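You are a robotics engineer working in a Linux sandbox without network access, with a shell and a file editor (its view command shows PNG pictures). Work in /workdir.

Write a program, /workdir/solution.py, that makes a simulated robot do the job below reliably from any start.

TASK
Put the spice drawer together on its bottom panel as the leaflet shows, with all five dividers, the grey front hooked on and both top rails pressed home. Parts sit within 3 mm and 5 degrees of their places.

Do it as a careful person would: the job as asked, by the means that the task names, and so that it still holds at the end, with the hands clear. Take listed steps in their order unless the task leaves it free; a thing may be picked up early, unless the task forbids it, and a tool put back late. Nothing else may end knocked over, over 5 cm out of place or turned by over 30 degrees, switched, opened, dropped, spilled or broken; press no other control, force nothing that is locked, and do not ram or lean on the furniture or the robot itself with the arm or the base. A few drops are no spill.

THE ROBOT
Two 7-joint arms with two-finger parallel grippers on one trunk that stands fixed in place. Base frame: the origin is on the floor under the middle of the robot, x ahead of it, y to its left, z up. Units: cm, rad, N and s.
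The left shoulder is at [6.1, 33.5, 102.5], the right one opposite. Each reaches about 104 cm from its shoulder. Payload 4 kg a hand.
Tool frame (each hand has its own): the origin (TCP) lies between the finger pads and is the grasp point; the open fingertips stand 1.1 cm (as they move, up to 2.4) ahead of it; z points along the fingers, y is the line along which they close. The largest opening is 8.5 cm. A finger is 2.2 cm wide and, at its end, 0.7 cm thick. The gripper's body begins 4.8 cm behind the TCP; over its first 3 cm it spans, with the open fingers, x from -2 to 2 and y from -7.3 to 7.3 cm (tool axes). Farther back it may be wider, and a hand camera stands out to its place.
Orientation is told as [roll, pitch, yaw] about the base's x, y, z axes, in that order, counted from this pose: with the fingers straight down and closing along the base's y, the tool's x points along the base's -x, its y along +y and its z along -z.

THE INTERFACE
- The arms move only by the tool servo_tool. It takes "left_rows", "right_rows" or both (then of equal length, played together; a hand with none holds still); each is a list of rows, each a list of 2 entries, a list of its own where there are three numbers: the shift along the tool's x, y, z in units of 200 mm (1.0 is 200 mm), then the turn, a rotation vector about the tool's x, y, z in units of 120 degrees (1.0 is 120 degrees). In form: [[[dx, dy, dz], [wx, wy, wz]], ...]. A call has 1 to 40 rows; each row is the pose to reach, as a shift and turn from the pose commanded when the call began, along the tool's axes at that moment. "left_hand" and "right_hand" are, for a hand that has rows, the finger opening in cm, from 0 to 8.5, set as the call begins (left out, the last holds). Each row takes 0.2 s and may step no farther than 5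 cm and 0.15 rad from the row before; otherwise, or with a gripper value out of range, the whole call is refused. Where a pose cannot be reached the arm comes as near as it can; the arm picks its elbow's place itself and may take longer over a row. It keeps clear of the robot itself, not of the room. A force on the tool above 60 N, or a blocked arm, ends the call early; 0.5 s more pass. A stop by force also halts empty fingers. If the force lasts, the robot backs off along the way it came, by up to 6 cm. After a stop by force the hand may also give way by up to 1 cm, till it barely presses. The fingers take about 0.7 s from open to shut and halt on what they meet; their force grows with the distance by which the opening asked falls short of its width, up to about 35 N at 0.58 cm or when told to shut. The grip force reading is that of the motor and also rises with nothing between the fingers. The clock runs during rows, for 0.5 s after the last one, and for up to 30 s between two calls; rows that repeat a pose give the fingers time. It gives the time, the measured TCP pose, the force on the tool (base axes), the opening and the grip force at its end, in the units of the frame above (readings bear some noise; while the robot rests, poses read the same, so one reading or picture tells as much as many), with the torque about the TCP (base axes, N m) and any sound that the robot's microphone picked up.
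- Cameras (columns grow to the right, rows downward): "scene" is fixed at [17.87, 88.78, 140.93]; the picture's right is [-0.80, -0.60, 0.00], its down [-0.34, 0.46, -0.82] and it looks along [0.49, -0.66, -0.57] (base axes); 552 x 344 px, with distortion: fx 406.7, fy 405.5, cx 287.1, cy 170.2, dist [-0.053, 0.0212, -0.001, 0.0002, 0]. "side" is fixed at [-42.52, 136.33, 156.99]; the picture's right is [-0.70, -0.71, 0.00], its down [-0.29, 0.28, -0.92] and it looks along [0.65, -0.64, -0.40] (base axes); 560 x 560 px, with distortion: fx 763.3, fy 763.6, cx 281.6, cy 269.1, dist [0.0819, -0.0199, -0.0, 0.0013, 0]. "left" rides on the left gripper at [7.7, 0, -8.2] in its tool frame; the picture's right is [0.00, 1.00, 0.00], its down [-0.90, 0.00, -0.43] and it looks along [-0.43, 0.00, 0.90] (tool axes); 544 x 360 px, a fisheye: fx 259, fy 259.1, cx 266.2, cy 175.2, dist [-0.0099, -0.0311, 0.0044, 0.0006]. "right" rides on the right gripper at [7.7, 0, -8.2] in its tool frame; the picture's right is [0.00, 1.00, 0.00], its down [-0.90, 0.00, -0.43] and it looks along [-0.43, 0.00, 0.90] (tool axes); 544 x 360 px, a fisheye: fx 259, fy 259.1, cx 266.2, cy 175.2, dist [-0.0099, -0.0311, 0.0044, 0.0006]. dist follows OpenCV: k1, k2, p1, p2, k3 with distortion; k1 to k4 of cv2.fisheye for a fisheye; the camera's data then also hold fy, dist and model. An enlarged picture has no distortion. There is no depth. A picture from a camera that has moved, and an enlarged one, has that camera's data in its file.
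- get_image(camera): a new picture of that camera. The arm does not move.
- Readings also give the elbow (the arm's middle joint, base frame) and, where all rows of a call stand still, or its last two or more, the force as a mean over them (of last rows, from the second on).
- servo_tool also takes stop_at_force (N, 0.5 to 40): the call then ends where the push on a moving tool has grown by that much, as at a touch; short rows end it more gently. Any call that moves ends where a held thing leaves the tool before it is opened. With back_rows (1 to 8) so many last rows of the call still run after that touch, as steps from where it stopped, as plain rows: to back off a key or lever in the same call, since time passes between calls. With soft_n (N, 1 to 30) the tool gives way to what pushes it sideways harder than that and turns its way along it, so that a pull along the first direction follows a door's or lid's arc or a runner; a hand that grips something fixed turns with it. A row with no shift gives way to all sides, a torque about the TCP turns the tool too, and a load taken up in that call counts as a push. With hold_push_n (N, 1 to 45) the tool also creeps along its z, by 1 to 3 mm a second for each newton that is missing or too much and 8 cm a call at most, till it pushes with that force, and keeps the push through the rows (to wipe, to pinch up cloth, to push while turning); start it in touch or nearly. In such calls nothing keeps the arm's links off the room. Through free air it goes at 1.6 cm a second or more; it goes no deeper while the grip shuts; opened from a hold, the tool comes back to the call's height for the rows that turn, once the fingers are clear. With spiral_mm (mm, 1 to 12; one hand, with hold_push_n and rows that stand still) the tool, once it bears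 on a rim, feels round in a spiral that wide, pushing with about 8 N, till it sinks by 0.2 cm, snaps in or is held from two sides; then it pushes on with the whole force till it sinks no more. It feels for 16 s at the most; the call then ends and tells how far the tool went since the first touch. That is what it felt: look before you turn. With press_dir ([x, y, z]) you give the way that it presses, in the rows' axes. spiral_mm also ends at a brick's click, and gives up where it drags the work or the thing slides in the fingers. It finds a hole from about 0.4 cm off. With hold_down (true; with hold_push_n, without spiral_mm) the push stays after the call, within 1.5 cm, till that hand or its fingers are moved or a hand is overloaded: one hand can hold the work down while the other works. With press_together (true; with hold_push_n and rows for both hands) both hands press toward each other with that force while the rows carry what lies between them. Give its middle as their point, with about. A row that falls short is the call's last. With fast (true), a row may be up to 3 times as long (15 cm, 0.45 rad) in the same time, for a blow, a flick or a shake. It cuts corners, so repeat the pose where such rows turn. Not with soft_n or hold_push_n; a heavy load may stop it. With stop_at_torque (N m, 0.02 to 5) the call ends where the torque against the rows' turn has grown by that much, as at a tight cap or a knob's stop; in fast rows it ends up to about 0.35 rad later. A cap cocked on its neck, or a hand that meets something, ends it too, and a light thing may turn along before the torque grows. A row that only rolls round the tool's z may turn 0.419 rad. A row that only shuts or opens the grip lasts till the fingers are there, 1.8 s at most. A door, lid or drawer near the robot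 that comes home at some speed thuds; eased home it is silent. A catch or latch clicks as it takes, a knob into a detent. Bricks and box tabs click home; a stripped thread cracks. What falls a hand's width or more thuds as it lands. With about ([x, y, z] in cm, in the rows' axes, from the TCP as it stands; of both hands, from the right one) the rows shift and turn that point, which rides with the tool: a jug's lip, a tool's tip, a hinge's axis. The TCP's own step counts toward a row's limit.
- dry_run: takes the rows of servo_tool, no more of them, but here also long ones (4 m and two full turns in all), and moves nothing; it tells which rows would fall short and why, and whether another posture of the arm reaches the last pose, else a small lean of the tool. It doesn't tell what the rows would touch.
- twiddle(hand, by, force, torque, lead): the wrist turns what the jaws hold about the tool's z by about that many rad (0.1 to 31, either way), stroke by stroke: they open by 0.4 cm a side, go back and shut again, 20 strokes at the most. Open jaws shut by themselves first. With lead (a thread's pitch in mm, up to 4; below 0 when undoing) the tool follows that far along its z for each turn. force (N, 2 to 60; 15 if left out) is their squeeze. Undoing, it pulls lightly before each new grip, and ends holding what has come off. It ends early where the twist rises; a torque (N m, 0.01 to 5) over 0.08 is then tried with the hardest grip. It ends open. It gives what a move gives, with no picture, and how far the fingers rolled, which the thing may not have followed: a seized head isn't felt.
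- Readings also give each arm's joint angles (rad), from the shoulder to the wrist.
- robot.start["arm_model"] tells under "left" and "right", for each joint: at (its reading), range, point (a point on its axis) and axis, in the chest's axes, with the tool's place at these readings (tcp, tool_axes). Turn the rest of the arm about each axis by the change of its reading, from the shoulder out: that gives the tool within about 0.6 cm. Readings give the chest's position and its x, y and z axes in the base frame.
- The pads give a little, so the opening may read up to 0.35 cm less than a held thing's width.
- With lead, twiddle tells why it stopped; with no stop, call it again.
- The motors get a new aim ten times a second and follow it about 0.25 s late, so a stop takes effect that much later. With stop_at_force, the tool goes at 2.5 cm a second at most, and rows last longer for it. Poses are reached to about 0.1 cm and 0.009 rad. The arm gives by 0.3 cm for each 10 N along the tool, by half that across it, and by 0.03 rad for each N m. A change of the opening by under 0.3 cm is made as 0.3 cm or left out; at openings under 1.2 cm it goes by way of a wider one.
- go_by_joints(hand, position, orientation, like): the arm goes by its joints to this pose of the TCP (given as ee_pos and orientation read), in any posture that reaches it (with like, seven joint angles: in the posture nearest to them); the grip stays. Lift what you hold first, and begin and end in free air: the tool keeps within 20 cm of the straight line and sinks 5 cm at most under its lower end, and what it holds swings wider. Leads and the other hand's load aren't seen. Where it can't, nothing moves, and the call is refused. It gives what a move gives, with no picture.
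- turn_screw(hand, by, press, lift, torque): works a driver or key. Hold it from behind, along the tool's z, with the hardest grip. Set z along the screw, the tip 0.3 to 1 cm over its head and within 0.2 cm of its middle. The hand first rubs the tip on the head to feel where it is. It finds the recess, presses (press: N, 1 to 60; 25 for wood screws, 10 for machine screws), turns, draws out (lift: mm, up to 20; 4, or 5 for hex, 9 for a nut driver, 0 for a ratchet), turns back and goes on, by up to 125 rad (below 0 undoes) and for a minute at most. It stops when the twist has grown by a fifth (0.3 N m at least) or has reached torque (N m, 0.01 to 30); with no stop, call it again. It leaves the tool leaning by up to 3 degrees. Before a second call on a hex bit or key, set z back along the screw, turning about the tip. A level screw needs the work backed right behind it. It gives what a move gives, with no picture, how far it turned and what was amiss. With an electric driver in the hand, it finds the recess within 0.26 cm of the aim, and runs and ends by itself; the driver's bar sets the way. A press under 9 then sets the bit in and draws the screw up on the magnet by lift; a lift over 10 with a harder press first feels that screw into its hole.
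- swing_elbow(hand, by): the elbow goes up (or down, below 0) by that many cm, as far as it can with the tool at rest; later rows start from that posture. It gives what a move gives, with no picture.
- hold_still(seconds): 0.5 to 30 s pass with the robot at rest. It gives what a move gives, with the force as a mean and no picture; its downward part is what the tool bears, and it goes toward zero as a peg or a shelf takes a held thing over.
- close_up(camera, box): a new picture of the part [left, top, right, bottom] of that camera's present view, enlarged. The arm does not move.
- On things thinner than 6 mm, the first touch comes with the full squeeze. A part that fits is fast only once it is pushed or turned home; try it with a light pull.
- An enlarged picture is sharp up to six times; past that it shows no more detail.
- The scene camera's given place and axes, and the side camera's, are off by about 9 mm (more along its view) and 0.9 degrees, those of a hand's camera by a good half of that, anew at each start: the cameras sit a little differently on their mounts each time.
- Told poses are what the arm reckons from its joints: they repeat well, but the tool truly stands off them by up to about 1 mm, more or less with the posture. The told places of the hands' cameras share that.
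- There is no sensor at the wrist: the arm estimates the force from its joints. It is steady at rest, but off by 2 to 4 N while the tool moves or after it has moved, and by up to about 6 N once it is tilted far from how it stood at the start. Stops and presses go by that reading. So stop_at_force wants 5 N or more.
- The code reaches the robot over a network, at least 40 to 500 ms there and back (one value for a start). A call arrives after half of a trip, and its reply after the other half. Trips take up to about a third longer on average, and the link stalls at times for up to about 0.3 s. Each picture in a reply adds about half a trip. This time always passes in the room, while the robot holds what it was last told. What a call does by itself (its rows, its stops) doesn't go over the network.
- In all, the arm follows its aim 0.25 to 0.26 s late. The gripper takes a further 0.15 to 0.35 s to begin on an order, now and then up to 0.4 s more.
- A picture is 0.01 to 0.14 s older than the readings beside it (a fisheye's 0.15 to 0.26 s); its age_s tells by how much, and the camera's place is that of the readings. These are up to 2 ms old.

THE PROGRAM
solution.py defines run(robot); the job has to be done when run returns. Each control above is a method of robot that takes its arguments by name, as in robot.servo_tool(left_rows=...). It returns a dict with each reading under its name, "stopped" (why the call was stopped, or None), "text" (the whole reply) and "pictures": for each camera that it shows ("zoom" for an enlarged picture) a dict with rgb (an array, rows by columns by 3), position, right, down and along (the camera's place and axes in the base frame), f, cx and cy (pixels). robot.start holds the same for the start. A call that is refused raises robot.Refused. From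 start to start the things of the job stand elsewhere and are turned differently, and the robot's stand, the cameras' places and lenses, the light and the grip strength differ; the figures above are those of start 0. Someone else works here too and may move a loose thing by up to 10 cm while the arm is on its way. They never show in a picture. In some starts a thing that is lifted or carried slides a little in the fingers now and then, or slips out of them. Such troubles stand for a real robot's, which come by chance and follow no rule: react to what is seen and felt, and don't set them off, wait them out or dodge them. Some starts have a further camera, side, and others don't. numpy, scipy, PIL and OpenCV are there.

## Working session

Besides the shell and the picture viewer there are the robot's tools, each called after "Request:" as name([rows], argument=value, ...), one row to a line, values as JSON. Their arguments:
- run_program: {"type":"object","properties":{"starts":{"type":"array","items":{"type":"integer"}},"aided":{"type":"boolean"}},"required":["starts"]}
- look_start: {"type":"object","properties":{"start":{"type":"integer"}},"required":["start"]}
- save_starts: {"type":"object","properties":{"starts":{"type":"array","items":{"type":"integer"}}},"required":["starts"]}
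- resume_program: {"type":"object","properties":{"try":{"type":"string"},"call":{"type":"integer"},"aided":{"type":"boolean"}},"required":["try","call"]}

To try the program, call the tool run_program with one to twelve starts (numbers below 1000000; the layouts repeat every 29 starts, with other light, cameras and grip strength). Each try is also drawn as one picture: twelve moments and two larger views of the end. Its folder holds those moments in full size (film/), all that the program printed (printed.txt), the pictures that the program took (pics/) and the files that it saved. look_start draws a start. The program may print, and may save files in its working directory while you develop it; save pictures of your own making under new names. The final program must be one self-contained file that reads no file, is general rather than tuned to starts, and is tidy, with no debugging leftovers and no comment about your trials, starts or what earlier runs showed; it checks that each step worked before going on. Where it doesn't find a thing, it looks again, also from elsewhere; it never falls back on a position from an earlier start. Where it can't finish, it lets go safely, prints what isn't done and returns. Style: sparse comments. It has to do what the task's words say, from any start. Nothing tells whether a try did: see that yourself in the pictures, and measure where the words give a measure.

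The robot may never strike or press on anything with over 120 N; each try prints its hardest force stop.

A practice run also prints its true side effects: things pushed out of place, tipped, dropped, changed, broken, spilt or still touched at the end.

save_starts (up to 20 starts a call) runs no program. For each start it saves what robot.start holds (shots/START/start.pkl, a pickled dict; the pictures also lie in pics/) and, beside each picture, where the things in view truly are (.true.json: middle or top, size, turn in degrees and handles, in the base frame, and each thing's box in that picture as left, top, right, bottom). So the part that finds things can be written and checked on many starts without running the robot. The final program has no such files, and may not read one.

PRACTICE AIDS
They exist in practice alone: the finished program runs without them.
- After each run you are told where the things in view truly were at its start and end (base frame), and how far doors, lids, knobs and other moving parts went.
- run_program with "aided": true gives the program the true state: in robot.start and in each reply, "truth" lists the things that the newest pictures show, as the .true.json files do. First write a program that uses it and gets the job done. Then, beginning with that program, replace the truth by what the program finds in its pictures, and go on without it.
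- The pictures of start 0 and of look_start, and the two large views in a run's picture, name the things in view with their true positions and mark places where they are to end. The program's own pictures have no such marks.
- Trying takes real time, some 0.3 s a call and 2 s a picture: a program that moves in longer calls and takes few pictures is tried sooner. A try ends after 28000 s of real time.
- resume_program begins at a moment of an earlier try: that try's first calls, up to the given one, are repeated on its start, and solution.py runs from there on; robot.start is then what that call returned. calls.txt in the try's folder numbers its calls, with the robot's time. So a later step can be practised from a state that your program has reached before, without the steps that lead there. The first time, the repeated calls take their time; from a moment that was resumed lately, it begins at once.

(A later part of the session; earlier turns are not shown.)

Request:
run_program(starts=[182,183,184,185,186,187,188,189,190,191,192,193])

```text
start 182: the program ran to its end; ended at 862 s after 488 calls; force stops 0; side effects: none; picture: runs/035_start182/film.png
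truly, at the start (base frame, cm): drawer bottom middle [58.8, 17.1, 75.2], turned 171.0 degrees; drawer side middle [59.5, 51.8, 78.0], turned -88.0 degrees; drawer end middle [59.7, 47.4, 77.6], turned 92.0 degrees; dark divider middle [63.1, -5.1, 77.3], turned -96.0 degrees; drawer side middle [59.9, 43.1, 78.0], turned 92.0 degrees; drawer end middle [60.1, 38.8, 77.6], turned -88.0 degrees; dark divider middle [62.3, -12.5, 77.3], turned -96.0 degrees; light divider middle [63.4, -1.4, 77.3], turned -96.0 degrees; light divider middle [62.7, -8.8, 77.3], turned -96.0 degrees; light divider middle [61.9, -16.2, 77.3], turned -96.0 degrees; grey shaker front middle [62.4, 68.1, 78.4], turned -99.0 degrees; walnut top rail middle [60.6, -23.7, 74.6], turned 94.0 degrees; walnut top rail middle [67.4, -29.8, 74.6], turned -90.0 degrees; divider rack middle [62.7, -8.8, 75.1], turned -96.0 degrees; board rack middle [59.8, 45.3, 75.1], turned -88.0 degrees; drawer leaflet middle [86.1, 10.7, 87.3], turned -91.0 degrees
truly, at the end (base frame, cm): drawer bottom middle [59.0, 17.2, 75.2], turned 172.0 degrees; drawer side middle [70.2, 15.5, 78.4], turned 172.0 degrees; drawer end middle [57.4, 6.4, 78.0], turned 82.0 degrees; dark divider middle [55.4, 17.7, 77.7], turned -9.0 degrees; drawer side middle [47.8, 18.9, 78.4], turned -8.0 degrees; drawer end middle [60.6, 28.0, 78.0], turned -98.0 degrees; dark divider middle [62.6, 16.6, 77.7], turned -9.0 degrees; light divider middle [58.2, 11.8, 77.7], turned -98.0 degrees; light divider middle [59.0, 17.2, 77.7], turned -98.0 degrees; light divider middle [59.8, 22.5, 77.7], turned -98.0 degrees; grey shaker front middle [61.1, 30.4, 78.5], turned -98.0 degrees; walnut top rail middle [70.2, 15.5, 81.5], turned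 172.0 degrees; walnut top rail middle [47.8, 18.9, 81.5], turned -8.0 degrees; maple clamping caul middle [60.2, -68.3, 90.4], turned 89.0 degrees; board rack middle [59.8, 45.3, 75.1], turned -87.0 degrees; maple clamping caul middle [67.1, -68.7, 90.4], turned 89.0 degrees
The drawer is assembled.

start 183: the program ran to its end; ended at 795 s after 467 calls; force stops 0; side effects: none; picture: runs/035_start183/film.png
truly, at the start (base frame, cm): drawer bottom middle [60.1, 27.1, 75.2], turned -170.0 degrees; drawer side middle [60.0, 60.7, 78.0], turned -66.0 degrees; drawer end middle [61.8, 56.8, 77.6], turned 114.0 degrees; dark divider middle [62.2, 4.9, 77.3], turned -92.0 degrees; drawer side middle [63.6, 52.8, 78.0], turned 114.0 degrees; drawer end middle [65.4, 48.8, 77.6], turned -66.0 degrees; dark divider middle [61.9, -2.5, 77.3], turned -92.0 degrees; light divider middle [62.3, 8.5, 77.3], turned -92.0 degrees; light divider middle [62.0, 1.2, 77.3], turned -92.0 degrees; light divider middle [61.7, -6.2, 77.3], turned -92.0 degrees; grey shaker front middle [67.0, 75.0, 78.4], turned -90.0 degrees; walnut top rail middle [61.0, -15.0, 74.6], turned -87.0 degrees; walnut top rail middle [66.5, -23.5, 74.6], turned -73.0 degrees; divider rack middle [62.0, 1.2, 75.1], turned -92.0 degrees; board rack middle [62.7, 54.8, 75.1], turned -66.0 degrees; drawer leaflet middle [93.7, 23.3, 87.3], turned -86.0 degrees
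truly, at the end (base frame, cm): drawer bottom middle [60.2, 27.0, 75.2], turned -170.0 degrees; drawer side middle [71.4, 28.9, 78.4], turned -170.0 degrees; drawer end middle [62.1, 16.2, 78.0], turned 100.0 degrees; dark divider middle [56.7, 26.3, 77.7], turned -170.0 degrees; drawer side middle [49.0, 25.1, 78.4], turned 10.0 degrees; drawer end middle [58.4, 37.7, 78.0], turned -80.0 degrees; dark divider middle [63.8, 27.5, 77.7], turned -170.0 degrees; light divider middle [59.3, 32.3, 77.7], turned -80.0 degrees; light divider middle [61.1, 21.6, 77.7], turned -80.0 degrees; light divider middle [60.2, 27.0, 77.7], turned -80.0 degrees; grey shaker front middle [58.2, 40.2, 78.5], turned -80.0 degrees; walnut top rail middle [71.4, 28.9, 81.5], turned -170.0 degrees; walnut top rail middle [49.1, 25.1, 81.5], turned 10.0 degrees; maple clamping caul middle [65.2, -58.2, 90.4], turned 89.0 degrees; maple clamping caul middle [72.2, -58.7, 90.4], turned 89.0 degrees; board rack middle [62.7, 54.7, 75.1], turned -66.0 degrees
The drawer is assembled.

start 184: the program ran to its end; ended at 1082 s after 493 calls; force stops 0; side effects: none; picture: runs/035_start184/film.png
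truly, at the start (base frame, cm): drawer bottom middle [68.0, 14.1, 75.2], turned -8.0 degrees; drawer side middle [71.3, 46.3, 78.0], turned -92.0 degrees; drawer end middle [71.2, 41.9, 77.6], turned 88.0 degrees; dark divider middle [65.7, -7.2, 77.3], turned -89.0 degrees; drawer side middle [71.0, 37.6, 78.0], turned 88.0 degrees; drawer end middle [70.8, 33.2, 77.6], turned -92.0 degrees; dark divider middle [65.9, -14.6, 77.3], turned -89.0 degrees; light divider middle [65.7, -3.5, 77.3], turned -89.0 degrees; light divider middle [65.8, -10.9, 77.3], turned -89.0 degrees; light divider middle [65.9, -18.3, 77.3], turned -89.0 degrees; grey shaker front middle [75.7, 61.2, 78.4], turned -68.0 degrees; walnut top rail middle [70.5, -27.2, 74.6], turned -78.0 degrees; walnut top rail middle [72.3, -33.6, 74.6], turned 90.0 degrees; divider rack middle [65.8, -10.9, 75.1], turned -89.0 degrees; board rack middle [71.1, 39.7, 75.1], turned -92.0 degrees
truly, at the end (base frame, cm): drawer bottom middle [61.2, 13.8, 75.2], turned -9.0 degrees; drawer side middle [72.4, 12.0, 78.4], turned 171.0 degrees; drawer end middle [59.4, 3.1, 78.0], turned 81.0 degrees; dark divider middle [57.7, 14.4, 77.7], turned -10.0 degrees; drawer side middle [50.0, 15.7, 78.4], turned -9.0 degrees; drawer end middle [63.0, 24.6, 78.0], turned -99.0 degrees; dark divider middle [64.8, 13.2, 77.7], turned -10.0 degrees; light divider middle [62.1, 19.1, 77.7], turned -99.0 degrees; light divider middle [61.2, 13.8, 77.7], turned -99.0 degrees; light divider middle [60.3, 8.5, 77.7], turned -99.0 degrees; grey shaker front middle [63.5, 27.0, 78.5], turned -99.0 degrees; walnut top rail middle [72.4, 12.0, 81.5], turned -9.0 degrees; walnut top rail middle [50.0, 15.7, 81.5], turned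 171.0 degrees; maple clamping caul middle [70.2, -68.3, 90.4], turned 89.0 degrees; board rack middle [71.1, 39.7, 75.1], turned -92.0 degrees; maple clamping caul middle [77.1, -68.7, 90.4], turned 89.0 degrees
The drawer is assembled.

start 185: the program ran to its end; ended at 1029 s after 605 calls; force stops 0; side effects: none; picture: runs/035_start185/film.png
truly, at the start (base frame, cm): drawer bottom middle [72.7, 14.9, 75.2], turned 11.0 degrees; drawer side middle [69.9, 48.1, 78.0], turned -91.0 degrees; drawer end middle [69.8, 43.7, 77.6], turned 89.0 degrees; dark divider middle [73.3, -7.9, 77.3], turned -94.0 degrees; drawer side middle [69.7, 39.4, 78.0], turned 89.0 degrees; drawer end middle [69.7, 35.0, 77.6], turned -91.0 degrees; dark divider middle [72.8, -15.3, 77.3], turned -94.0 degrees; light divider middle [73.6, -4.2, 77.3], turned -94.0 degrees; light divider middle [73.1, -11.6, 77.3], turned -94.0 degrees; light divider middle [72.6, -19.0, 77.3], turned -94.0 degrees; grey shaker front middle [74.3, 62.7, 78.4], turned -81.0 degrees; walnut top rail middle [74.5, -24.0, 74.6], turned -90.0 degrees; walnut top rail middle [69.5, -33.2, 74.6], turned 116.0 degrees; divider rack middle [73.1, -11.6, 75.1], turned -94.0 degrees
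truly, at the end (base frame, cm): drawer bottom middle [69.1, 14.7, 75.2], turned 11.0 degrees; drawer side middle [80.3, 16.8, 78.4], turned -169.0 degrees; drawer end middle [71.2, 4.0, 78.0], turned 101.0 degrees; dark divider middle [65.6, 14.0, 77.7], turned -169.0 degrees; drawer side middle [58.0, 12.6, 78.4], turned 11.0 degrees; drawer end middle [67.1, 25.4, 78.0], turned -79.0 degrees; dark divider middle [72.7, 15.3, 77.7], turned -169.0 degrees; light divider middle [68.1, 20.0, 77.7], turned -79.0 degrees; light divider middle [70.2, 9.4, 77.7], turned -79.0 degrees; light divider middle [69.2, 14.7, 77.7], turned -79.0 degrees; grey shaker front middle [66.7, 27.8, 78.5], turned -79.0 degrees; walnut top rail middle [80.3, 16.8, 81.5], turned -169.0 degrees; walnut top rail middle [58.0, 12.6, 81.5], turned -169.0 degrees; board rack middle [69.7, 41.2, 75.1], turned -90.0 degrees; maple clamping caul middle [75.2, -68.3, 90.4], turned 89.0 degrees; maple clamping caul middle [82.1, -68.7, 90.4], turned 89.0 degrees
Trying again: the side slid in the fingers.
Trying again: the side slid in the fingers.
Looking again: the fingers did not close on the rail.
The drawer is assembled.

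start 186: the program ran to its end; ended at 878 s after 508 calls; force stops 0; side effects: none; picture: runs/035_start186/film.png
truly, at the start (base frame, cm): drawer bottom middle [67.8, 17.0, 75.2], turned -87.0 degrees; drawer side middle [69.5, 47.0, 78.0], turned -96.0 degrees; drawer end middle [69.0, 42.7, 77.6], turned 84.0 degrees; dark divider middle [66.2, -4.6, 77.3], turned -81.0 degrees; drawer side middle [68.6, 38.4, 78.0], turned 84.0 degrees; drawer end middle [68.2, 34.0, 77.6], turned -96.0 degrees; dark divider middle [67.3, -11.9, 77.3], turned -81.0 degrees; light divider middle [65.6, -1.0, 77.3], turned -81.0 degrees; light divider middle [66.7, -8.3, 77.3], turned -81.0 degrees; light divider middle [67.9, -15.6, 77.3], turned -81.0 degrees; grey shaker front middle [84.0, 57.8, 78.4], turned -98.0 degrees; walnut top rail middle [62.6, -21.8, 74.6], turned -89.0 degrees; walnut top rail middle [77.5, -31.9, 74.6], turned -84.0 degrees; divider rack middle [66.7, -8.3, 75.1], turned -81.0 degrees
truly, at the end (base frame, cm): drawer bottom middle [65.2, 16.8, 75.2], turned -87.0 degrees; drawer side middle [64.6, 28.2, 78.4], turned -87.0 degrees; drawer end middle [54.3, 16.2, 78.0], turned 3.0 degrees; dark divider middle [65.0, 20.4, 77.7], turned -87.0 degrees; drawer side middle [65.8, 5.5, 78.4], turned 93.0 degrees; drawer end middle [76.1, 17.4, 78.0], turned -177.0 degrees; dark divider middle [65.4, 13.2, 77.7], turned -87.0 degrees; light divider middle [70.6, 17.1, 77.7], turned -177.0 degrees; light divider middle [65.2, 16.8, 77.7], turned -177.0 degrees; light divider middle [59.8, 16.5, 77.7], turned 3.0 degrees; grey shaker front middle [51.9, 16.2, 78.5], turned 3.0 degrees; walnut top rail middle [64.6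, 28.2, 81.5], turned -87.0 degrees; walnut top rail middle [65.8, 5.5, 81.5], turned -87.0 degrees; maple clamping caul middle [70.2, -68.3, 90.4], turned 89.0 degrees; board rack middle [68.8, 40.4, 75.1], turned -95.0 degrees; maple clamping caul middle [77.1, -68.7, 90.4], turned 89.0 degrees
Looking again: the rail is not where it was.
The drawer is assembled.

start 187: the program ran to its end; ended at 1102 s after 657 calls; force stops 0; side effects: none; picture: runs/035_start187/film.png
truly, at the start (base frame, cm): drawer bottom middle [72.0, 19.4, 75.2], turned 0.0 degrees; drawer side middle [65.6, 51.4, 78.0], turned -88.0 degrees; drawer end middle [65.8, 47.1, 77.6], turned 92.0 degrees; dark divider middle [72.6, -2.4, 77.3], turned -90.0 degrees; drawer side middle [65.9, 42.8, 78.0], turned 92.0 degrees; drawer end middle [66.1, 38.4, 77.6], turned -88.0 degrees; dark divider middle [72.7, -9.8, 77.3], turned -90.0 degrees; light divider middle [72.6, 1.3, 77.3], turned -90.0 degrees; light divider middle [72.6, -6.1, 77.3], turned -90.0 degrees; light divider middle [72.7, -13.5, 77.3], turned -90.0 degrees; grey shaker front middle [64.2, 64.0, 78.4], turned 113.0 degrees; walnut top rail middle [70.9, -18.1, 74.6], turned -88.0 degrees; walnut top rail middle [72.2, -26.5, 74.6], turned 77.0 degrees; board rack middle [65.8, 44.9, 75.1], turned -88.0 degrees; divider rack middle [72.6, -6.1, 75.1], turned -90.0 degrees
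truly, at the end (base frame, cm): drawer bottom middle [64.6, 19.5, 75.2], turned -1.0 degrees; drawer side middle [75.9, 19.4, 78.4], turned 179.0 degrees; drawer end middle [64.5, 8.6, 78.0], turned 89.0 degrees; dark divider middle [68.2, 19.5, 77.7], turned 179.0 degrees; drawer side middle [53.2, 19.6, 78.4], turned 0.0 degrees; drawer end middle [64.7, 30.4, 78.0], turned -91.0 degrees; dark divider middle [61.0, 19.6, 77.7], turned 0.0 degrees; light divider middle [64.7, 24.9, 77.7], turned -91.0 degrees; light divider middle [64.6, 19.5, 77.7], turned -91.0 degrees; light divider middle [64.6, 14.1, 77.7], turned -91.0 degrees; grey shaker front middle [64.4, 6.2, 78.5], turned 89.0 degrees; walnut top rail middle [75.9, 19.4, 81.5], turned 179.0 degrees; walnut top rail middle [53.2, 19.6, 81.5], turned 179.0 degrees; maple clamping caul middle [70.2, -63.3, 90.4], turned 89.0 degrees; board rack middle [65.9, 45.2, 75.1], turned -89.0 degrees; maple clamping caul middle [77.1, -63.7, 90.4], turned 89.0 degrees
Trying again: the side slid in the fingers.
Trying again: the drawer is not where it was.
Trying again: the side slid in the fingers.
Trying again: the drawer is not where it was.
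The drawer is assembled.

start 188: the program ran to its end; ended at 900 s after 471 calls; force stops 0; side effects: none; picture: runs/035_start188/film.png
truly, at the start (base frame, cm): drawer bottom middle [65.9, 15.0, 75.2], turned -89.0 degrees; drawer side middle [59.7, 45.4, 78.0], turned -100.0 degrees; drawer end middle [58.9, 41.2, 77.6], turned 80.0 degrees; dark divider middle [68.3, -7.2, 77.3], turned -81.0 degrees; drawer side middle [58.1, 36.9, 78.0], turned 80.0 degrees; drawer end middle [57.3, 32.6, 77.6], turned -100.0 degrees; dark divider middle [69.4, -14.5, 77.3], turned -81.0 degrees; light divider middle [67.7, -3.5, 77.3], turned -81.0 degrees; light divider middle [68.9, -10.8, 77.3], turned -81.0 degrees; light divider middle [70.0, -18.1, 77.3], turned -81.0 degrees; grey shaker front middle [59.1, 57.8, 78.4], turned -78.0 degrees; walnut top rail middle [62.1, -24.2, 74.6], turned -92.0 degrees; walnut top rail middle [60.4, -32.0, 74.6], turned -94.0 degrees; divider rack middle [68.9, -10.8, 75.1], turned -81.0 degrees; board rack middle [58.5, 39.0, 75.1], turned -100.0 degrees
truly, at the end (base frame, cm): drawer bottom middle [63.8, 14.9, 75.2], turned -88.0 degrees; drawer side middle [63.5, 26.2, 78.4], turned -88.0 degrees; drawer end middle [52.9, 14.6, 78.0], turned 2.0 degrees; dark divider middle [63.7, 18.5, 77.7], turned -88.0 degrees; drawer side middle [64.1, 3.5, 78.4], turned 92.0 degrees; drawer end middle [74.7, 15.2, 78.0], turned -178.0 degrees; dark divider middle [63.9, 11.3, 77.7], turned -88.0 degrees; light divider middle [63.8, 14.9, 77.7], turned -178.0 degrees; light divider middle [69.2, 15.0, 77.7], turned -178.0 degrees; light divider middle [58.4, 14.7, 77.7], turned 2.0 degrees; grey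 shaker front middle [50.4, 14.7, 78.5], turned 2.0 degrees; walnut top rail middle [63.5, 26.2, 81.5], turned -88.0 degrees; walnut top rail middle [64.1, 3.5, 81.5], turned -88.0 degrees; maple clamping caul middle [65.2, -68.3, 90.4], turned 89.0 degrees; board rack middle [58.5, 39.0, 75.1], turned -100.0 degrees; maple clamping caul middle [72.1, -68.7, 90.4], turned 89.0 degrees
The drawer is assembled.

start 189: the program ran to its end; ended at 826 s after 471 calls; force stops 0; side effects: none; picture: runs/035_start189/film.png
truly, at the start (base frame, cm): drawer bottom middle [67.8, 13.3, 75.2], turned -87.0 degrees; drawer side middle [65.9, 45.8, 78.0], turned -86.0 degrees; drawer end middle [66.2, 41.4, 77.6], turned 94.0 degrees; dark divider middle [70.7, -7.5, 77.3], turned -94.0 degrees; drawer side middle [66.5, 37.1, 78.0], turned 94.0 degrees; drawer end middle [66.8, 32.8, 77.6], turned -86.0 degrees; dark divider middle [70.1, -14.9, 77.3], turned -94.0 degrees; light divider middle [70.9, -3.8, 77.3], turned -94.0 degrees; light divider middle [70.4, -11.2, 77.3], turned -94.0 degrees; light divider middle [69.9, -18.6, 77.3], turned -94.0 degrees; grey shaker front middle [77.1, 62.8, 78.4], turned -71.0 degrees; walnut top rail middle [69.5, -24.5, 74.6], turned -89.0 degrees; walnut top rail middle [68.5, -31.4, 74.6], turned -107.0 degrees; divider rack middle [70.4, -11.2, 75.1], turned -94.0 degrees
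truly, at the end (base frame, cm): drawer bottom middle [65.0, 13.3, 75.2], turned -88.0 degrees; drawer side middle [64.4, 24.6, 78.4], turned -88.0 degrees; drawer end middle [54.0, 12.8, 78.0], turned 2.0 degrees; dark divider middle [64.8, 16.8, 77.7], turned -87.0 degrees; drawer side middle [65.4, 1.9, 78.4], turned 92.0 degrees; drawer end middle [75.9, 13.8, 78.0], turned -178.0 degrees; dark divider middle [65.1, 9.7, 77.7], turned -87.0 degrees; light divider middle [65.0, 13.3, 77.7], turned -178.0 degrees; light divider middle [70.4, 13.5, 77.7], turned -178.0 degrees; light divider middle [59.6, 13.0, 77.7], turned 2.0 degrees; grey shaker front middle [51.6, 12.8, 78.5], turned 2.0 degrees; walnut top rail middle [64.4, 24.6, 81.5], turned -88.0 degrees; walnut top rail middle [65.4, 1.9, 81.5], turned -87.0 degrees; maple clamping caul middle [70.2, -68.3, 90.4], turned 89.0 degrees; board rack middle [66.4, 39.3, 75.1], turned -86.0 degrees; maple clamping caul middle [77.1, -68.7, 90.4], turned 89.0 degrees
The drawer is assembled.

start 190: the program ran to its end; ended at 1057 s after 498 calls; force stops 0; side effects: none; picture: runs/035_start190/film.png
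truly, at the start (base frame, cm): drawer bottom middle [66.7, 22.2, 75.2], turned -90.0 degrees; drawer side middle [70.1, 57.7, 78.0], turned -88.0 degrees; drawer end middle [70.2, 53.3, 77.6], turned 92.0 degrees; dark divider middle [65.2, 1.0, 77.3], turned -88.0 degrees; drawer side middle [70.4, 49.0, 78.0], turned 92.0 degrees; drawer end middle [70.6, 44.6, 77.6], turned -88.0 degrees; dark divider middle [65.4, -6.4, 77.3], turned -88.0 degrees; light divider middle [65.1, 4.7, 77.3], turned -88.0 degrees; light divider middle [65.3, -2.7, 77.3], turned -88.0 degrees; light divider middle [65.5, -10.1, 77.3], turned -88.0 degrees; grey shaker front middle [73.5, 72.8, 78.4], turned 69.0 degrees; walnut top rail middle [72.1, -15.8, 74.6], turned 90.0 degrees; walnut top rail middle [69.9, -21.4, 74.6], turned -94.0 degrees; divider rack middle [65.3, -2.7, 75.1], turned -88.0 degrees; maple clamping caul middle [70.2, -58.3, 90.4], turned 89.0 degrees; board rack middle [70.3, 51.1, 75.1], turned -88.0 degrees
truly, at the end (base frame, cm): drawer bottom middle [63.5, 22.3, 75.2], turned -90.0 degrees; drawer side middle [63.5, 33.7, 78.4], turned -90.0 degrees; drawer end middle [52.5, 22.4, 78.0], turned 0.0 degrees; dark divider middle [63.5, 25.9, 77.7], turned -90.0 degrees; drawer side middle [63.4, 11.0, 78.4], turned 90.0 degrees; drawer end middle [74.4, 22.3, 78.0], turned 180.0 degrees; dark divider middle [63.5, 18.7, 77.7], turned -90.0 degrees; light divider middle [63.5, 22.3, 77.7], turned 180.0 degrees; light divider middle [58.1, 22.4, 77.7], turned 180.0 degrees; light divider middle [68.9, 22.3, 77.7], turned 180.0 degrees; grey shaker front middle [50.1, 22.3, 78.5], turned 0.0 degrees; walnut top rail middle [63.5, 33.7, 81.5], turned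 90.0 degrees; walnut top rail middle [63.4, 11.0, 81.5], turned -91.0 degrees; maple clamping caul middle [70.2, -58.3, 90.4], turned 89.0 degrees; maple clamping caul middle [77.1, -58.7, 90.4], turned 89.0 degrees; board rack middle [70.3, 51.1, 75.1], turned -88.0 degrees
The drawer is assembled.

start 191: the program ran to its end; ended at 901 s after 462 calls; force stops 0; side effects: none; picture: runs/035_start191/film.png
truly, at the start (base frame, cm): drawer bottom middle [65.5, 14.7, 75.2], turned -88.0 degrees; drawer side middle [63.4, 49.5, 78.0], turned -64.0 degrees; drawer end middle [65.3, 45.6, 77.6], turned 116.0 degrees; dark divider middle [64.6, -6.8, 77.3], turned -91.0 degrees; drawer side middle [67.2, 41.7, 78.0], turned 116.0 degrees; drawer end middle [69.1, 37.7, 77.6], turned -64.0 degrees; dark divider middle [64.5, -14.2, 77.3], turned -91.0 degrees; light divider middle [64.7, -3.1, 77.3], turned -91.0 degrees; light divider middle [64.5, -10.5, 77.3], turned -91.0 degrees; light divider middle [64.4, -17.9, 77.3], turned -91.0 degrees; grey shaker front middle [72.8, 67.7, 78.4], turned 96.0 degrees; walnut top rail middle [62.6, -23.2, 74.6], turned -94.0 degrees; walnut top rail middle [62.6, -29.9, 74.6], turned -86.0 degrees; divider rack middle [64.5, -10.5, 75.1], turned -91.0 degrees; board rack middle [66.3, 43.6, 75.1], turned -64.0 degrees
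truly, at the end (base frame, cm): drawer bottom middle [65.8, 14.8, 75.2], turned -88.0 degrees; drawer side middle [65.4, 26.1, 78.4], turned -88.0 degrees; drawer end middle [54.9, 14.4, 78.0], turned 2.0 degrees; dark divider middle [66.0, 11.2, 77.7], turned -88.0 degrees; drawer side middle [66.3, 3.5, 78.4], turned 92.0 degrees; drawer end middle [76.7, 15.3, 78.0], turned -178.0 degrees; dark divider middle [65.7, 18.4, 77.7], turned -88.0 degrees; light divider middle [65.9, 14.8, 77.7], turned -178.0 degrees; light divider middle [71.3, 15.0, 77.7], turned -178.0 degrees; light divider middle [60.5, 14.6, 77.7], turned 2.0 degrees; grey shaker front middle [52.5, 14.3, 78.5], turned 2.0 degrees; walnut top rail middle [65.4, 26.1, 81.5], turned -88.0 degrees; walnut top rail middle [66.3, 3.5, 81.5], turned -88.0 degrees; maple clamping caul middle [65.2, -68.3, 90.4], turned 89.0 degrees; board rack middle [66.3, 43.7, 75.1], turned -65.0 degrees; maple clamping caul middle [72.1, -68.7, 90.4], turned 89.0 degrees
The drawer is assembled.

start 192: the program ran to its end; ended at 907 s after 528 calls; force stops 0; side effects: none; picture: runs/035_start192/film.png
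truly, at the start (base frame, cm): drawer bottom middle [70.8, 24.9, 75.2], turned -85.0 degrees; drawer side middle [74.9, 57.7, 78.0], turned -96.0 degrees; drawer end middle [74.4, 53.4, 77.6], turned 84.0 degrees; dark divider middle [68.0, 4.1, 77.3], turned -91.0 degrees; drawer side middle [74.0, 49.0, 78.0], turned 84.0 degrees; drawer end middle [73.5, 44.7, 77.6], turned -96.0 degrees; dark divider middle [67.8, -3.3, 77.3], turned -91.0 degrees; light divider middle [68.1, 7.8, 77.3], turned -91.0 degrees; light divider middle [67.9, 0.4, 77.3], turned -91.0 degrees; light divider middle [67.7, -7.0, 77.3], turned -91.0 degrees; grey shaker front middle [71.2, 70.6, 78.4], turned -107.0 degrees; walnut top rail middle [67.6, -14.0, 74.6], turned -82.0 degrees; walnut top rail middle [74.5, -23.3, 74.6], turned -111.0 degrees; divider rack middle [67.9, 0.4, 75.1], turned -91.0 degrees
truly, at the end (base frame, cm): drawer bottom middle [65.5, 24.9, 75.2], turned -84.0 degrees; drawer side middle [64.2, 36.2, 78.4], turned -84.0 degrees; drawer end middle [54.6, 23.8, 78.0], turned 6.0 degrees; dark divider middle [65.1, 28.5, 77.7], turned -84.0 degrees; drawer side middle [66.6, 13.5, 78.4], turned 96.0 degrees; drawer end middle [76.3, 26.1, 78.0], turned -174.0 degrees; dark divider middle [65.9, 21.4, 77.7], turned -84.0 degrees; light divider middle [60.1, 24.4, 77.7], turned -174.0 degrees; light divider middle [65.5, 25.0, 77.7], turned -174.0 degrees; light divider middle [70.8, 25.5, 77.7], turned -174.0 degrees; grey shaker front middle [52.2, 23.6, 78.5], turned 6.0 degrees; walnut top rail middle [64.2, 36.2, 81.5], turned -84.0 degrees; walnut top rail middle [66.6, 13.5, 81.5], turned -84.0 degrees; maple clamping caul middle [75.2, -58.2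, 90.4], turned 89.0 degrees; maple clamping caul middle [82.2, -58.7, 90.4], turned 89.0 degrees; board rack middle [74.2, 51.1, 75.1], turned -96.0 degrees
The drawer is assembled.

start 193: the program ran to its end; ended at 974 s after 482 calls; force stops 0; side effects: none; picture: runs/035_start193/film.png
truly, at the start (base frame, cm): drawer bottom middle [66.8, 23.3, 75.2], turned -88.0 degrees; drawer side middle [67.9, 58.0, 78.0], turned -84.0 degrees; drawer end middle [68.3, 53.6, 77.6], turned 96.0 degrees; dark divider middle [71.9, 2.2, 77.3], turned -87.0 degrees; drawer side middle [68.7, 49.3, 78.0], turned 96.0 degrees; drawer end middle [69.2, 45.0, 77.6], turned -84.0 degrees; dark divider middle [72.3, -5.2, 77.3], turned -87.0 degrees; light divider middle [71.7, 5.9, 77.3], turned -87.0 degrees; light divider middle [72.1, -1.5, 77.3], turned -87.0 degrees; light divider middle [72.5, -8.9, 77.3], turned -87.0 degrees; grey shaker front middle [75.4, 68.3, 78.4], turned -87.0 degrees; walnut top rail middle [74.3, -16.9, 74.6], turned -93.0 degrees; walnut top rail middle [73.3, -23.7, 74.6], turned 104.0 degrees; divider rack middle [72.1, -1.5, 75.1], turned -87.0 degrees
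truly, at the end (base frame, cm): drawer bottom middle [64.1, 23.3, 75.2], turned -88.0 degrees; drawer side middle [63.7, 34.7, 78.4], turned -88.0 degrees; drawer end middle [53.2, 23.0, 78.0], turned 2.0 degrees; dark divider middle [64.0, 26.9, 77.7], turned -88.0 degrees; drawer side middle [64.5, 12.0, 78.4], turned 92.0 degrees; drawer end middle [75.0, 23.7, 78.0], turned -178.0 degrees; dark divider middle [64.3, 19.7, 77.7], turned -88.0 degrees; light divider middle [64.1, 23.3, 77.7], turned -178.0 degrees; light divider middle [58.7, 23.2, 77.7], turned -178.0 degrees; light divider middle [69.5, 23.5, 77.7], turned -178.0 degrees; grey shaker front middle [50.8, 23.0, 78.5], turned 2.0 degrees; walnut top rail middle [63.7, 34.7, 81.5], turned -88.0 degrees; walnut top rail middle [64.5, 12.0, 81.5], turned 92.0 degrees; maple clamping caul middle [70.2, -58.3, 90.4], turned 89.0 degrees; maple clamping caul middle [77.1, -58.7, 90.4], turned 89.0 degrees; board rack middle [68.5, 51.4, 75.1], turned -84.0 degrees
The drawer is assembled.
```

```bash
cd /workdir && md5sum solution.py && ls runs | tail -15 && ls runs/035_start187 && cat runs/035_start187/printed.txt | tail -40
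```

```text
b4ca47f1e4bc0450199d788c0f70afff  solution.py
034_start179
034_start180
034_start181
035_start182
035_start183
035_start184
035_start185
035_start186
035_start187
035_start188
035_start189
035_start190
035_start191
035_start192
035_start193
calls.txt
film
film.png
pics
printed.txt
solution.py
Trying again: the side slid in the fingers.
Trying again: the drawer is not where it was.
Trying again: the side slid in the fingers.
Trying again: the drawer is not where it was.
The drawer is assembled.
```

View /workdir/runs/035_start187/film.png

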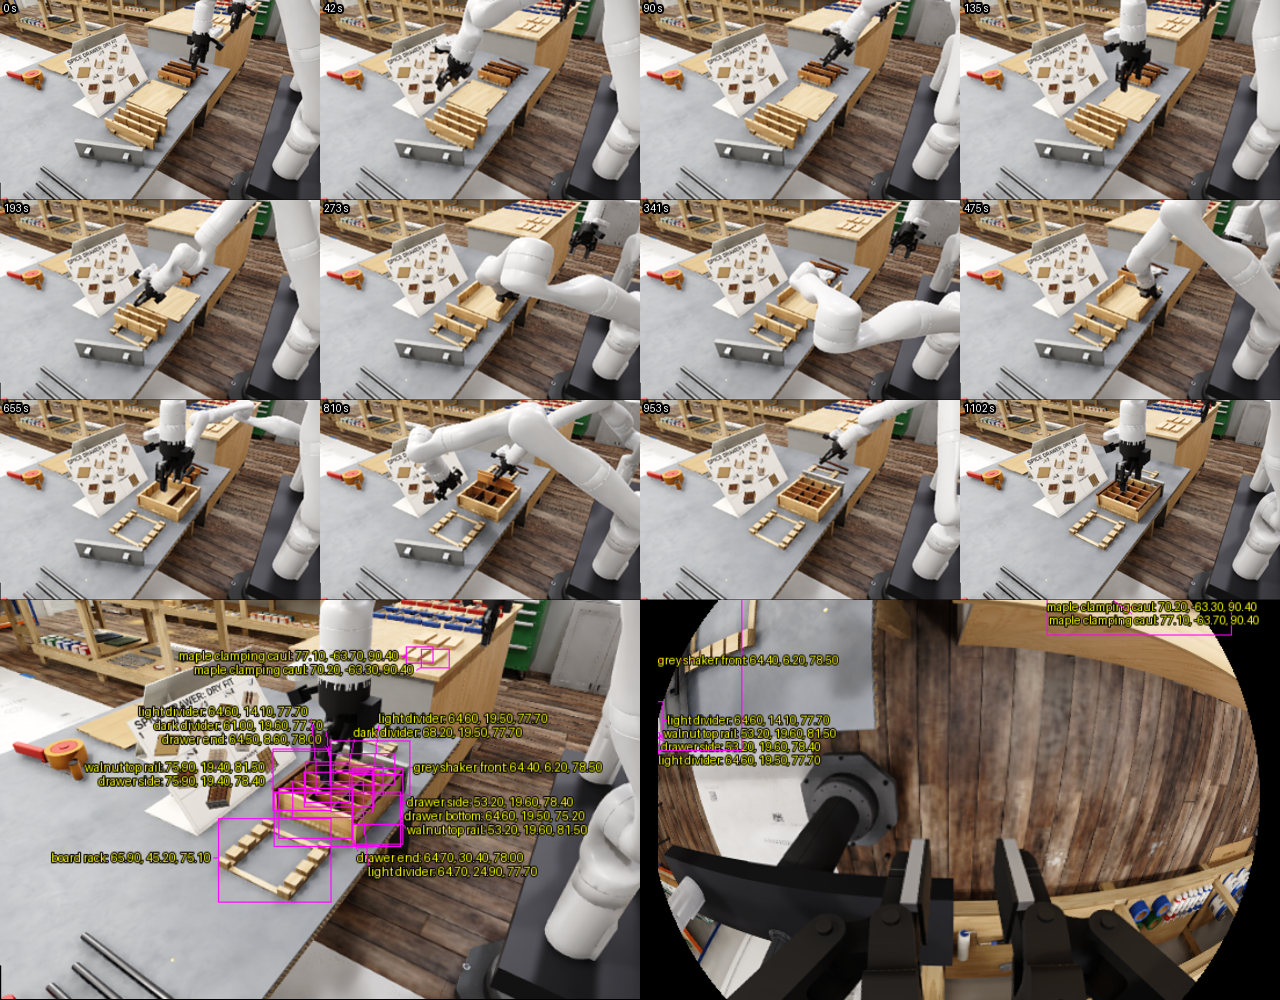

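```bash
cd /workdir && ls runs/035_start187/film runs/035_start187/pics | head -40; tail -5 runs/035_start187/calls.txt; ls dev; ls; grep -rl "truly" runs/035_start187 | head
```

```text
runs/035_start187/film:
00_0s.png
01_42s.png
02_90s.png
03_135s.png
04_193s.png
05_273s.png
06_341s.png
07_475s.png
08_655s.png
09_810s.png
10_953s.png
11_1102s.png

runs/035_start187/pics:
000_left.json
000_left.png
000_right.json
000_right.png
000_scene.json
000_scene.png
000_side.json
000_side.png
007_left.json
007_left.png
009_left.json
009_left.png
012_left.json
012_left.png
015_left.json
015_left.png
017_left.json
017_left.png
020_left.json
020_left.png
022_left.json
022_left.png
025_left.json
025_left.png
027_left.json
653 1092.7 s servo_tool
654 1093.4 s servo_tool
655 1096.2 s servo_tool
656 1096.2 s get_image
657 1102.1 s servo_tool
aid.py
base.py
build.sh
calls.py
cfg.py
d1.py
d10.py
d11.py
d12.py
d13.py
d2.py
d3.py
d4.py
d5.py
d6.py
d7.py
d8.py
d9.py
data.py
dbg.py
drop.py
entries.py
ex1.py
falls
geo.pkl
geomfit.py
mont.py
offers
pics.py
replay.py
search.pkl
slips.py
src_016
src_017
src_021
src_023
src_024
src_028
src_031
src_033
src_035
sub.py
summ.py
t1.py
t10.py
t11.py
t12.py
t13.py
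t14.py
t15.py
t16.py
t17.py
t18.py
t19.py
t2.py
t20.py
t21.py
t22.py
t23.py
t24.py
t25.py
t26.py
t27.py
t28.py
t29.py
t3.py
t30.py
t4.py
t5.py
t6.py
t7.py
t8.py
t9.py
tools.py
topple.py
tr.sh
wip_fallen.py
x1.py
x2.py
x3.py
x4.py
x5.py
x6.py
x7.py
x8.py
xp.py
dev
pics
runs
shots
solution.py
src
start0
view
runs/035_start187/solution.py
```

View /workdir/runs/035_start187/film/11_1102s.png

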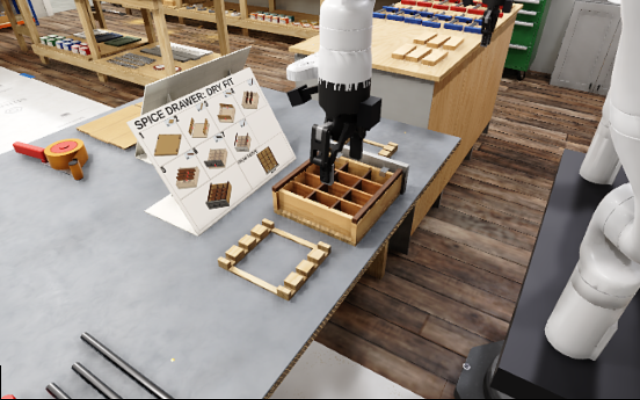

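```bash
cd /workdir && sed -n '/^def run/,$p' solution.py; grep -n "^def \|^class \|^    def " solution.py | wc -l; tail -120 src/g_job.py
```

```text
def run(robot):
    job = Job(robot)
    try:
        job.assemble()
        print("The drawer is assembled.")
    except (Trouble, robot.Refused) as trouble:
        todo = ", ".join(f"{job.left_to_fit(kind)} {kind}" for kind in SEATS if job.left_to_fit(kind))
        print(f"Not done: {trouble}. Still to fit: {todo or 'nothing'}.")
    job.withdraw()
176
        kind, snaps = arm.load.kind, arm.snaps
        over = raised(self.target(kind, seat), max(ENTRY[kind] + 2, 7.6 * (kind == "front")))
        over = over @ pose((0, -0.7 * (kind == "front"), 0)) @ inv(arm.hold)
        midway = pose((min(self.base.T[0, 3] - over[0, 3], 0), 0, 0)) @ over
        self.fly(arm, raised(midway, BENCH + 10.5 - (over @ arm.hold)[2, 3]), arm.drawn_in(raised(over, 3), 72),
                 arm.drawn_in(over, 72))
        for W in itertools.islice(watch_poses(arm, arm.q, arm.load.shape, arm.T @ arm.hold), 4):
            with contextlib.suppress(Stuck):
                self.fly(arm.other, W, grip=8.5)
                break
        self.check_hold(arm, self.sight(arm))
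        if kind == "front":
            arm.go(raised(self.target(kind, seat), ENTRY[kind] + 0.5) @ pose((0, -0.6, 0)) @ inv(arm.hold), pace=1.5)
        self.enter(arm, seat)
        if not self.sink(arm, self.base.T @ seat, self.sight):
            raise Trouble(f"the {kind} sticks above its seat")
        for force in {"rail": (12, 20, 28), "front": ()}.get(kind, (8,)):
            if arm.snaps == snaps:
                self.push(arm, force)
        self.release(arm, THICK[kind])

    def admit(self, part, slack=0.3):
        """Counts a stray part as fitted if it sits at a free seat. Returns whether it does."""
        for seat, turn in itertools.product(self.free_seats(part.kind), ways_round(part.kind)):
            miss = twist(inv(self.base.T @ seat) @ part.T @ flat(0, 0, 0, turn))
            if np.abs(miss * (1, 1, 1, 4, 10, 10)).max() < slack:
                node = Node(seat, (0.05, 0.05, 0, 0.02 * (part.kind == "front"), 0, 0.003))
                node.T = seat @ flat(miss[0], miss[1], 0, miss[5])
                part.seat, part.chain = seat, [self.base, node]
                self.strays.remove(part)
                self.placed.append(part)
                return True
        return False

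    def check(self, arm, part, seat, snapped):
        """Looks at a part that was let go on its seat. Returns whether it sits there."""
        node, fits = part.chain[0], [(0.6, raised(part.T, 0 if snapped else 3))]
        for rise in (6, 7):
            arm.move(arm.drawn_in(raised(arm.aim, rise), 71))
            views = [arm.look()]
            self.locate(views)
            for height in [0] if snapped else np.arange(0, ENTRY[part.kind] + 0.4, 0.4):
                node.T = raised(self.target(part.kind, seat), height)
                node.loosen((0.15, 0.15, 0.15, 0.02, 0.01, 0.01))
                fit(views, [part], self.scene)
                score = support(views, [part], self.scene)
                fits.append((score - 0.18 * (height > 0), node.T))
                if score > 0.9:
                    break
            node.T = max(fits, key=lambda f: f[0])[1]
            if self.admit(part, 1.5 if snapped else 0.3):
                return True
        return False

    def fit_next(self, kind):
        """One try at fitting a part of this kind."""
        self.search(group_of(kind))
        move = self.retrieve(self.strays[0]) if self.strays else self.take(kind)
        if move is None:
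            return
        arm, part, seat, snaps, seated = move.arm, move.part, inv(self.base.T) @ move.goal, move.arm.snaps, True
        try:
            arm.go(raised(arm.aim, 2.5), pace=0.8)
            self.check_hold(arm, self.glance(arm))
            self.fit_part(arm, seat)
        except Trouble as trouble:
            print(f"Trying again: {trouble}.")
            seated, back = arm.snaps > snaps, False
            with contextlib.suppress(Slipped):
                back = arm.load and not seated and self.put_back(arm)
            self.release(arm, THICK[kind])
            if back:
                part.chain, slid = [Node(part.home)], isinstance(trouble, Slipped)
                # A rail that does not go in may lie on the wrong face.
                (self.strays if kind == "rail" and not slid else self.loose).append(part)
                if not slid:
                    arm.bad_grasps.append(part.home @ move.grasp)
                    self.find_drawer()
                return
        self.strays.append(part)
        if seated and self.check(arm, part, seat, arm.snaps > snaps) and kind == "rail":
            self.press_home(arm, part, snaps)
        self.park(arm.other)

    def assemble(self):
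        self.find_drawer()
        self.calibrate(self.arms[0])
        self.centre = self.base.T[:2, 3]
        for kinds in list(GROUPS)[:3]:
            self.search(kinds)
        self.make_room()
        self.calibrate(self.arms[1])
        for kind in SEATS:
            for _ in range(COUNT[kind] + 8):
                if self.left_to_fit(kind):
                    self.fit_next(kind)
            if self.left_to_fit(kind):
                raise Trouble(f"the {kind} could not be fitted")
        self.find_drawer()

    def withdraw(self):
        """Sets down what a hand still holds, and takes both hands away."""
        for arm in self.arms:
            with contextlib.suppress(Trouble, arm.robot.Refused):
                if arm.load:
                    arm.move(raised(arm.aim, BENCH - arm.aim[2, 3]), pace=0.5, stop_at_force=6)
                    self.release(arm, arm.load_width)
            with contextlib.suppress(Trouble, arm.robot.Refused):
                self.park(arm)


def run(robot):
    job = Job(robot)
    try:
        job.assemble()
        print("The drawer is assembled.")
    except (Trouble, robot.Refused) as trouble:
        todo = ", ".join(f"{job.left_to_fit(kind)} {kind}" for kind in SEATS if job.left_to_fit(kind))
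        print(f"Not done: {trouble}. Still to fit: {todo or 'nothing'}.")
    job.withdraw()
```

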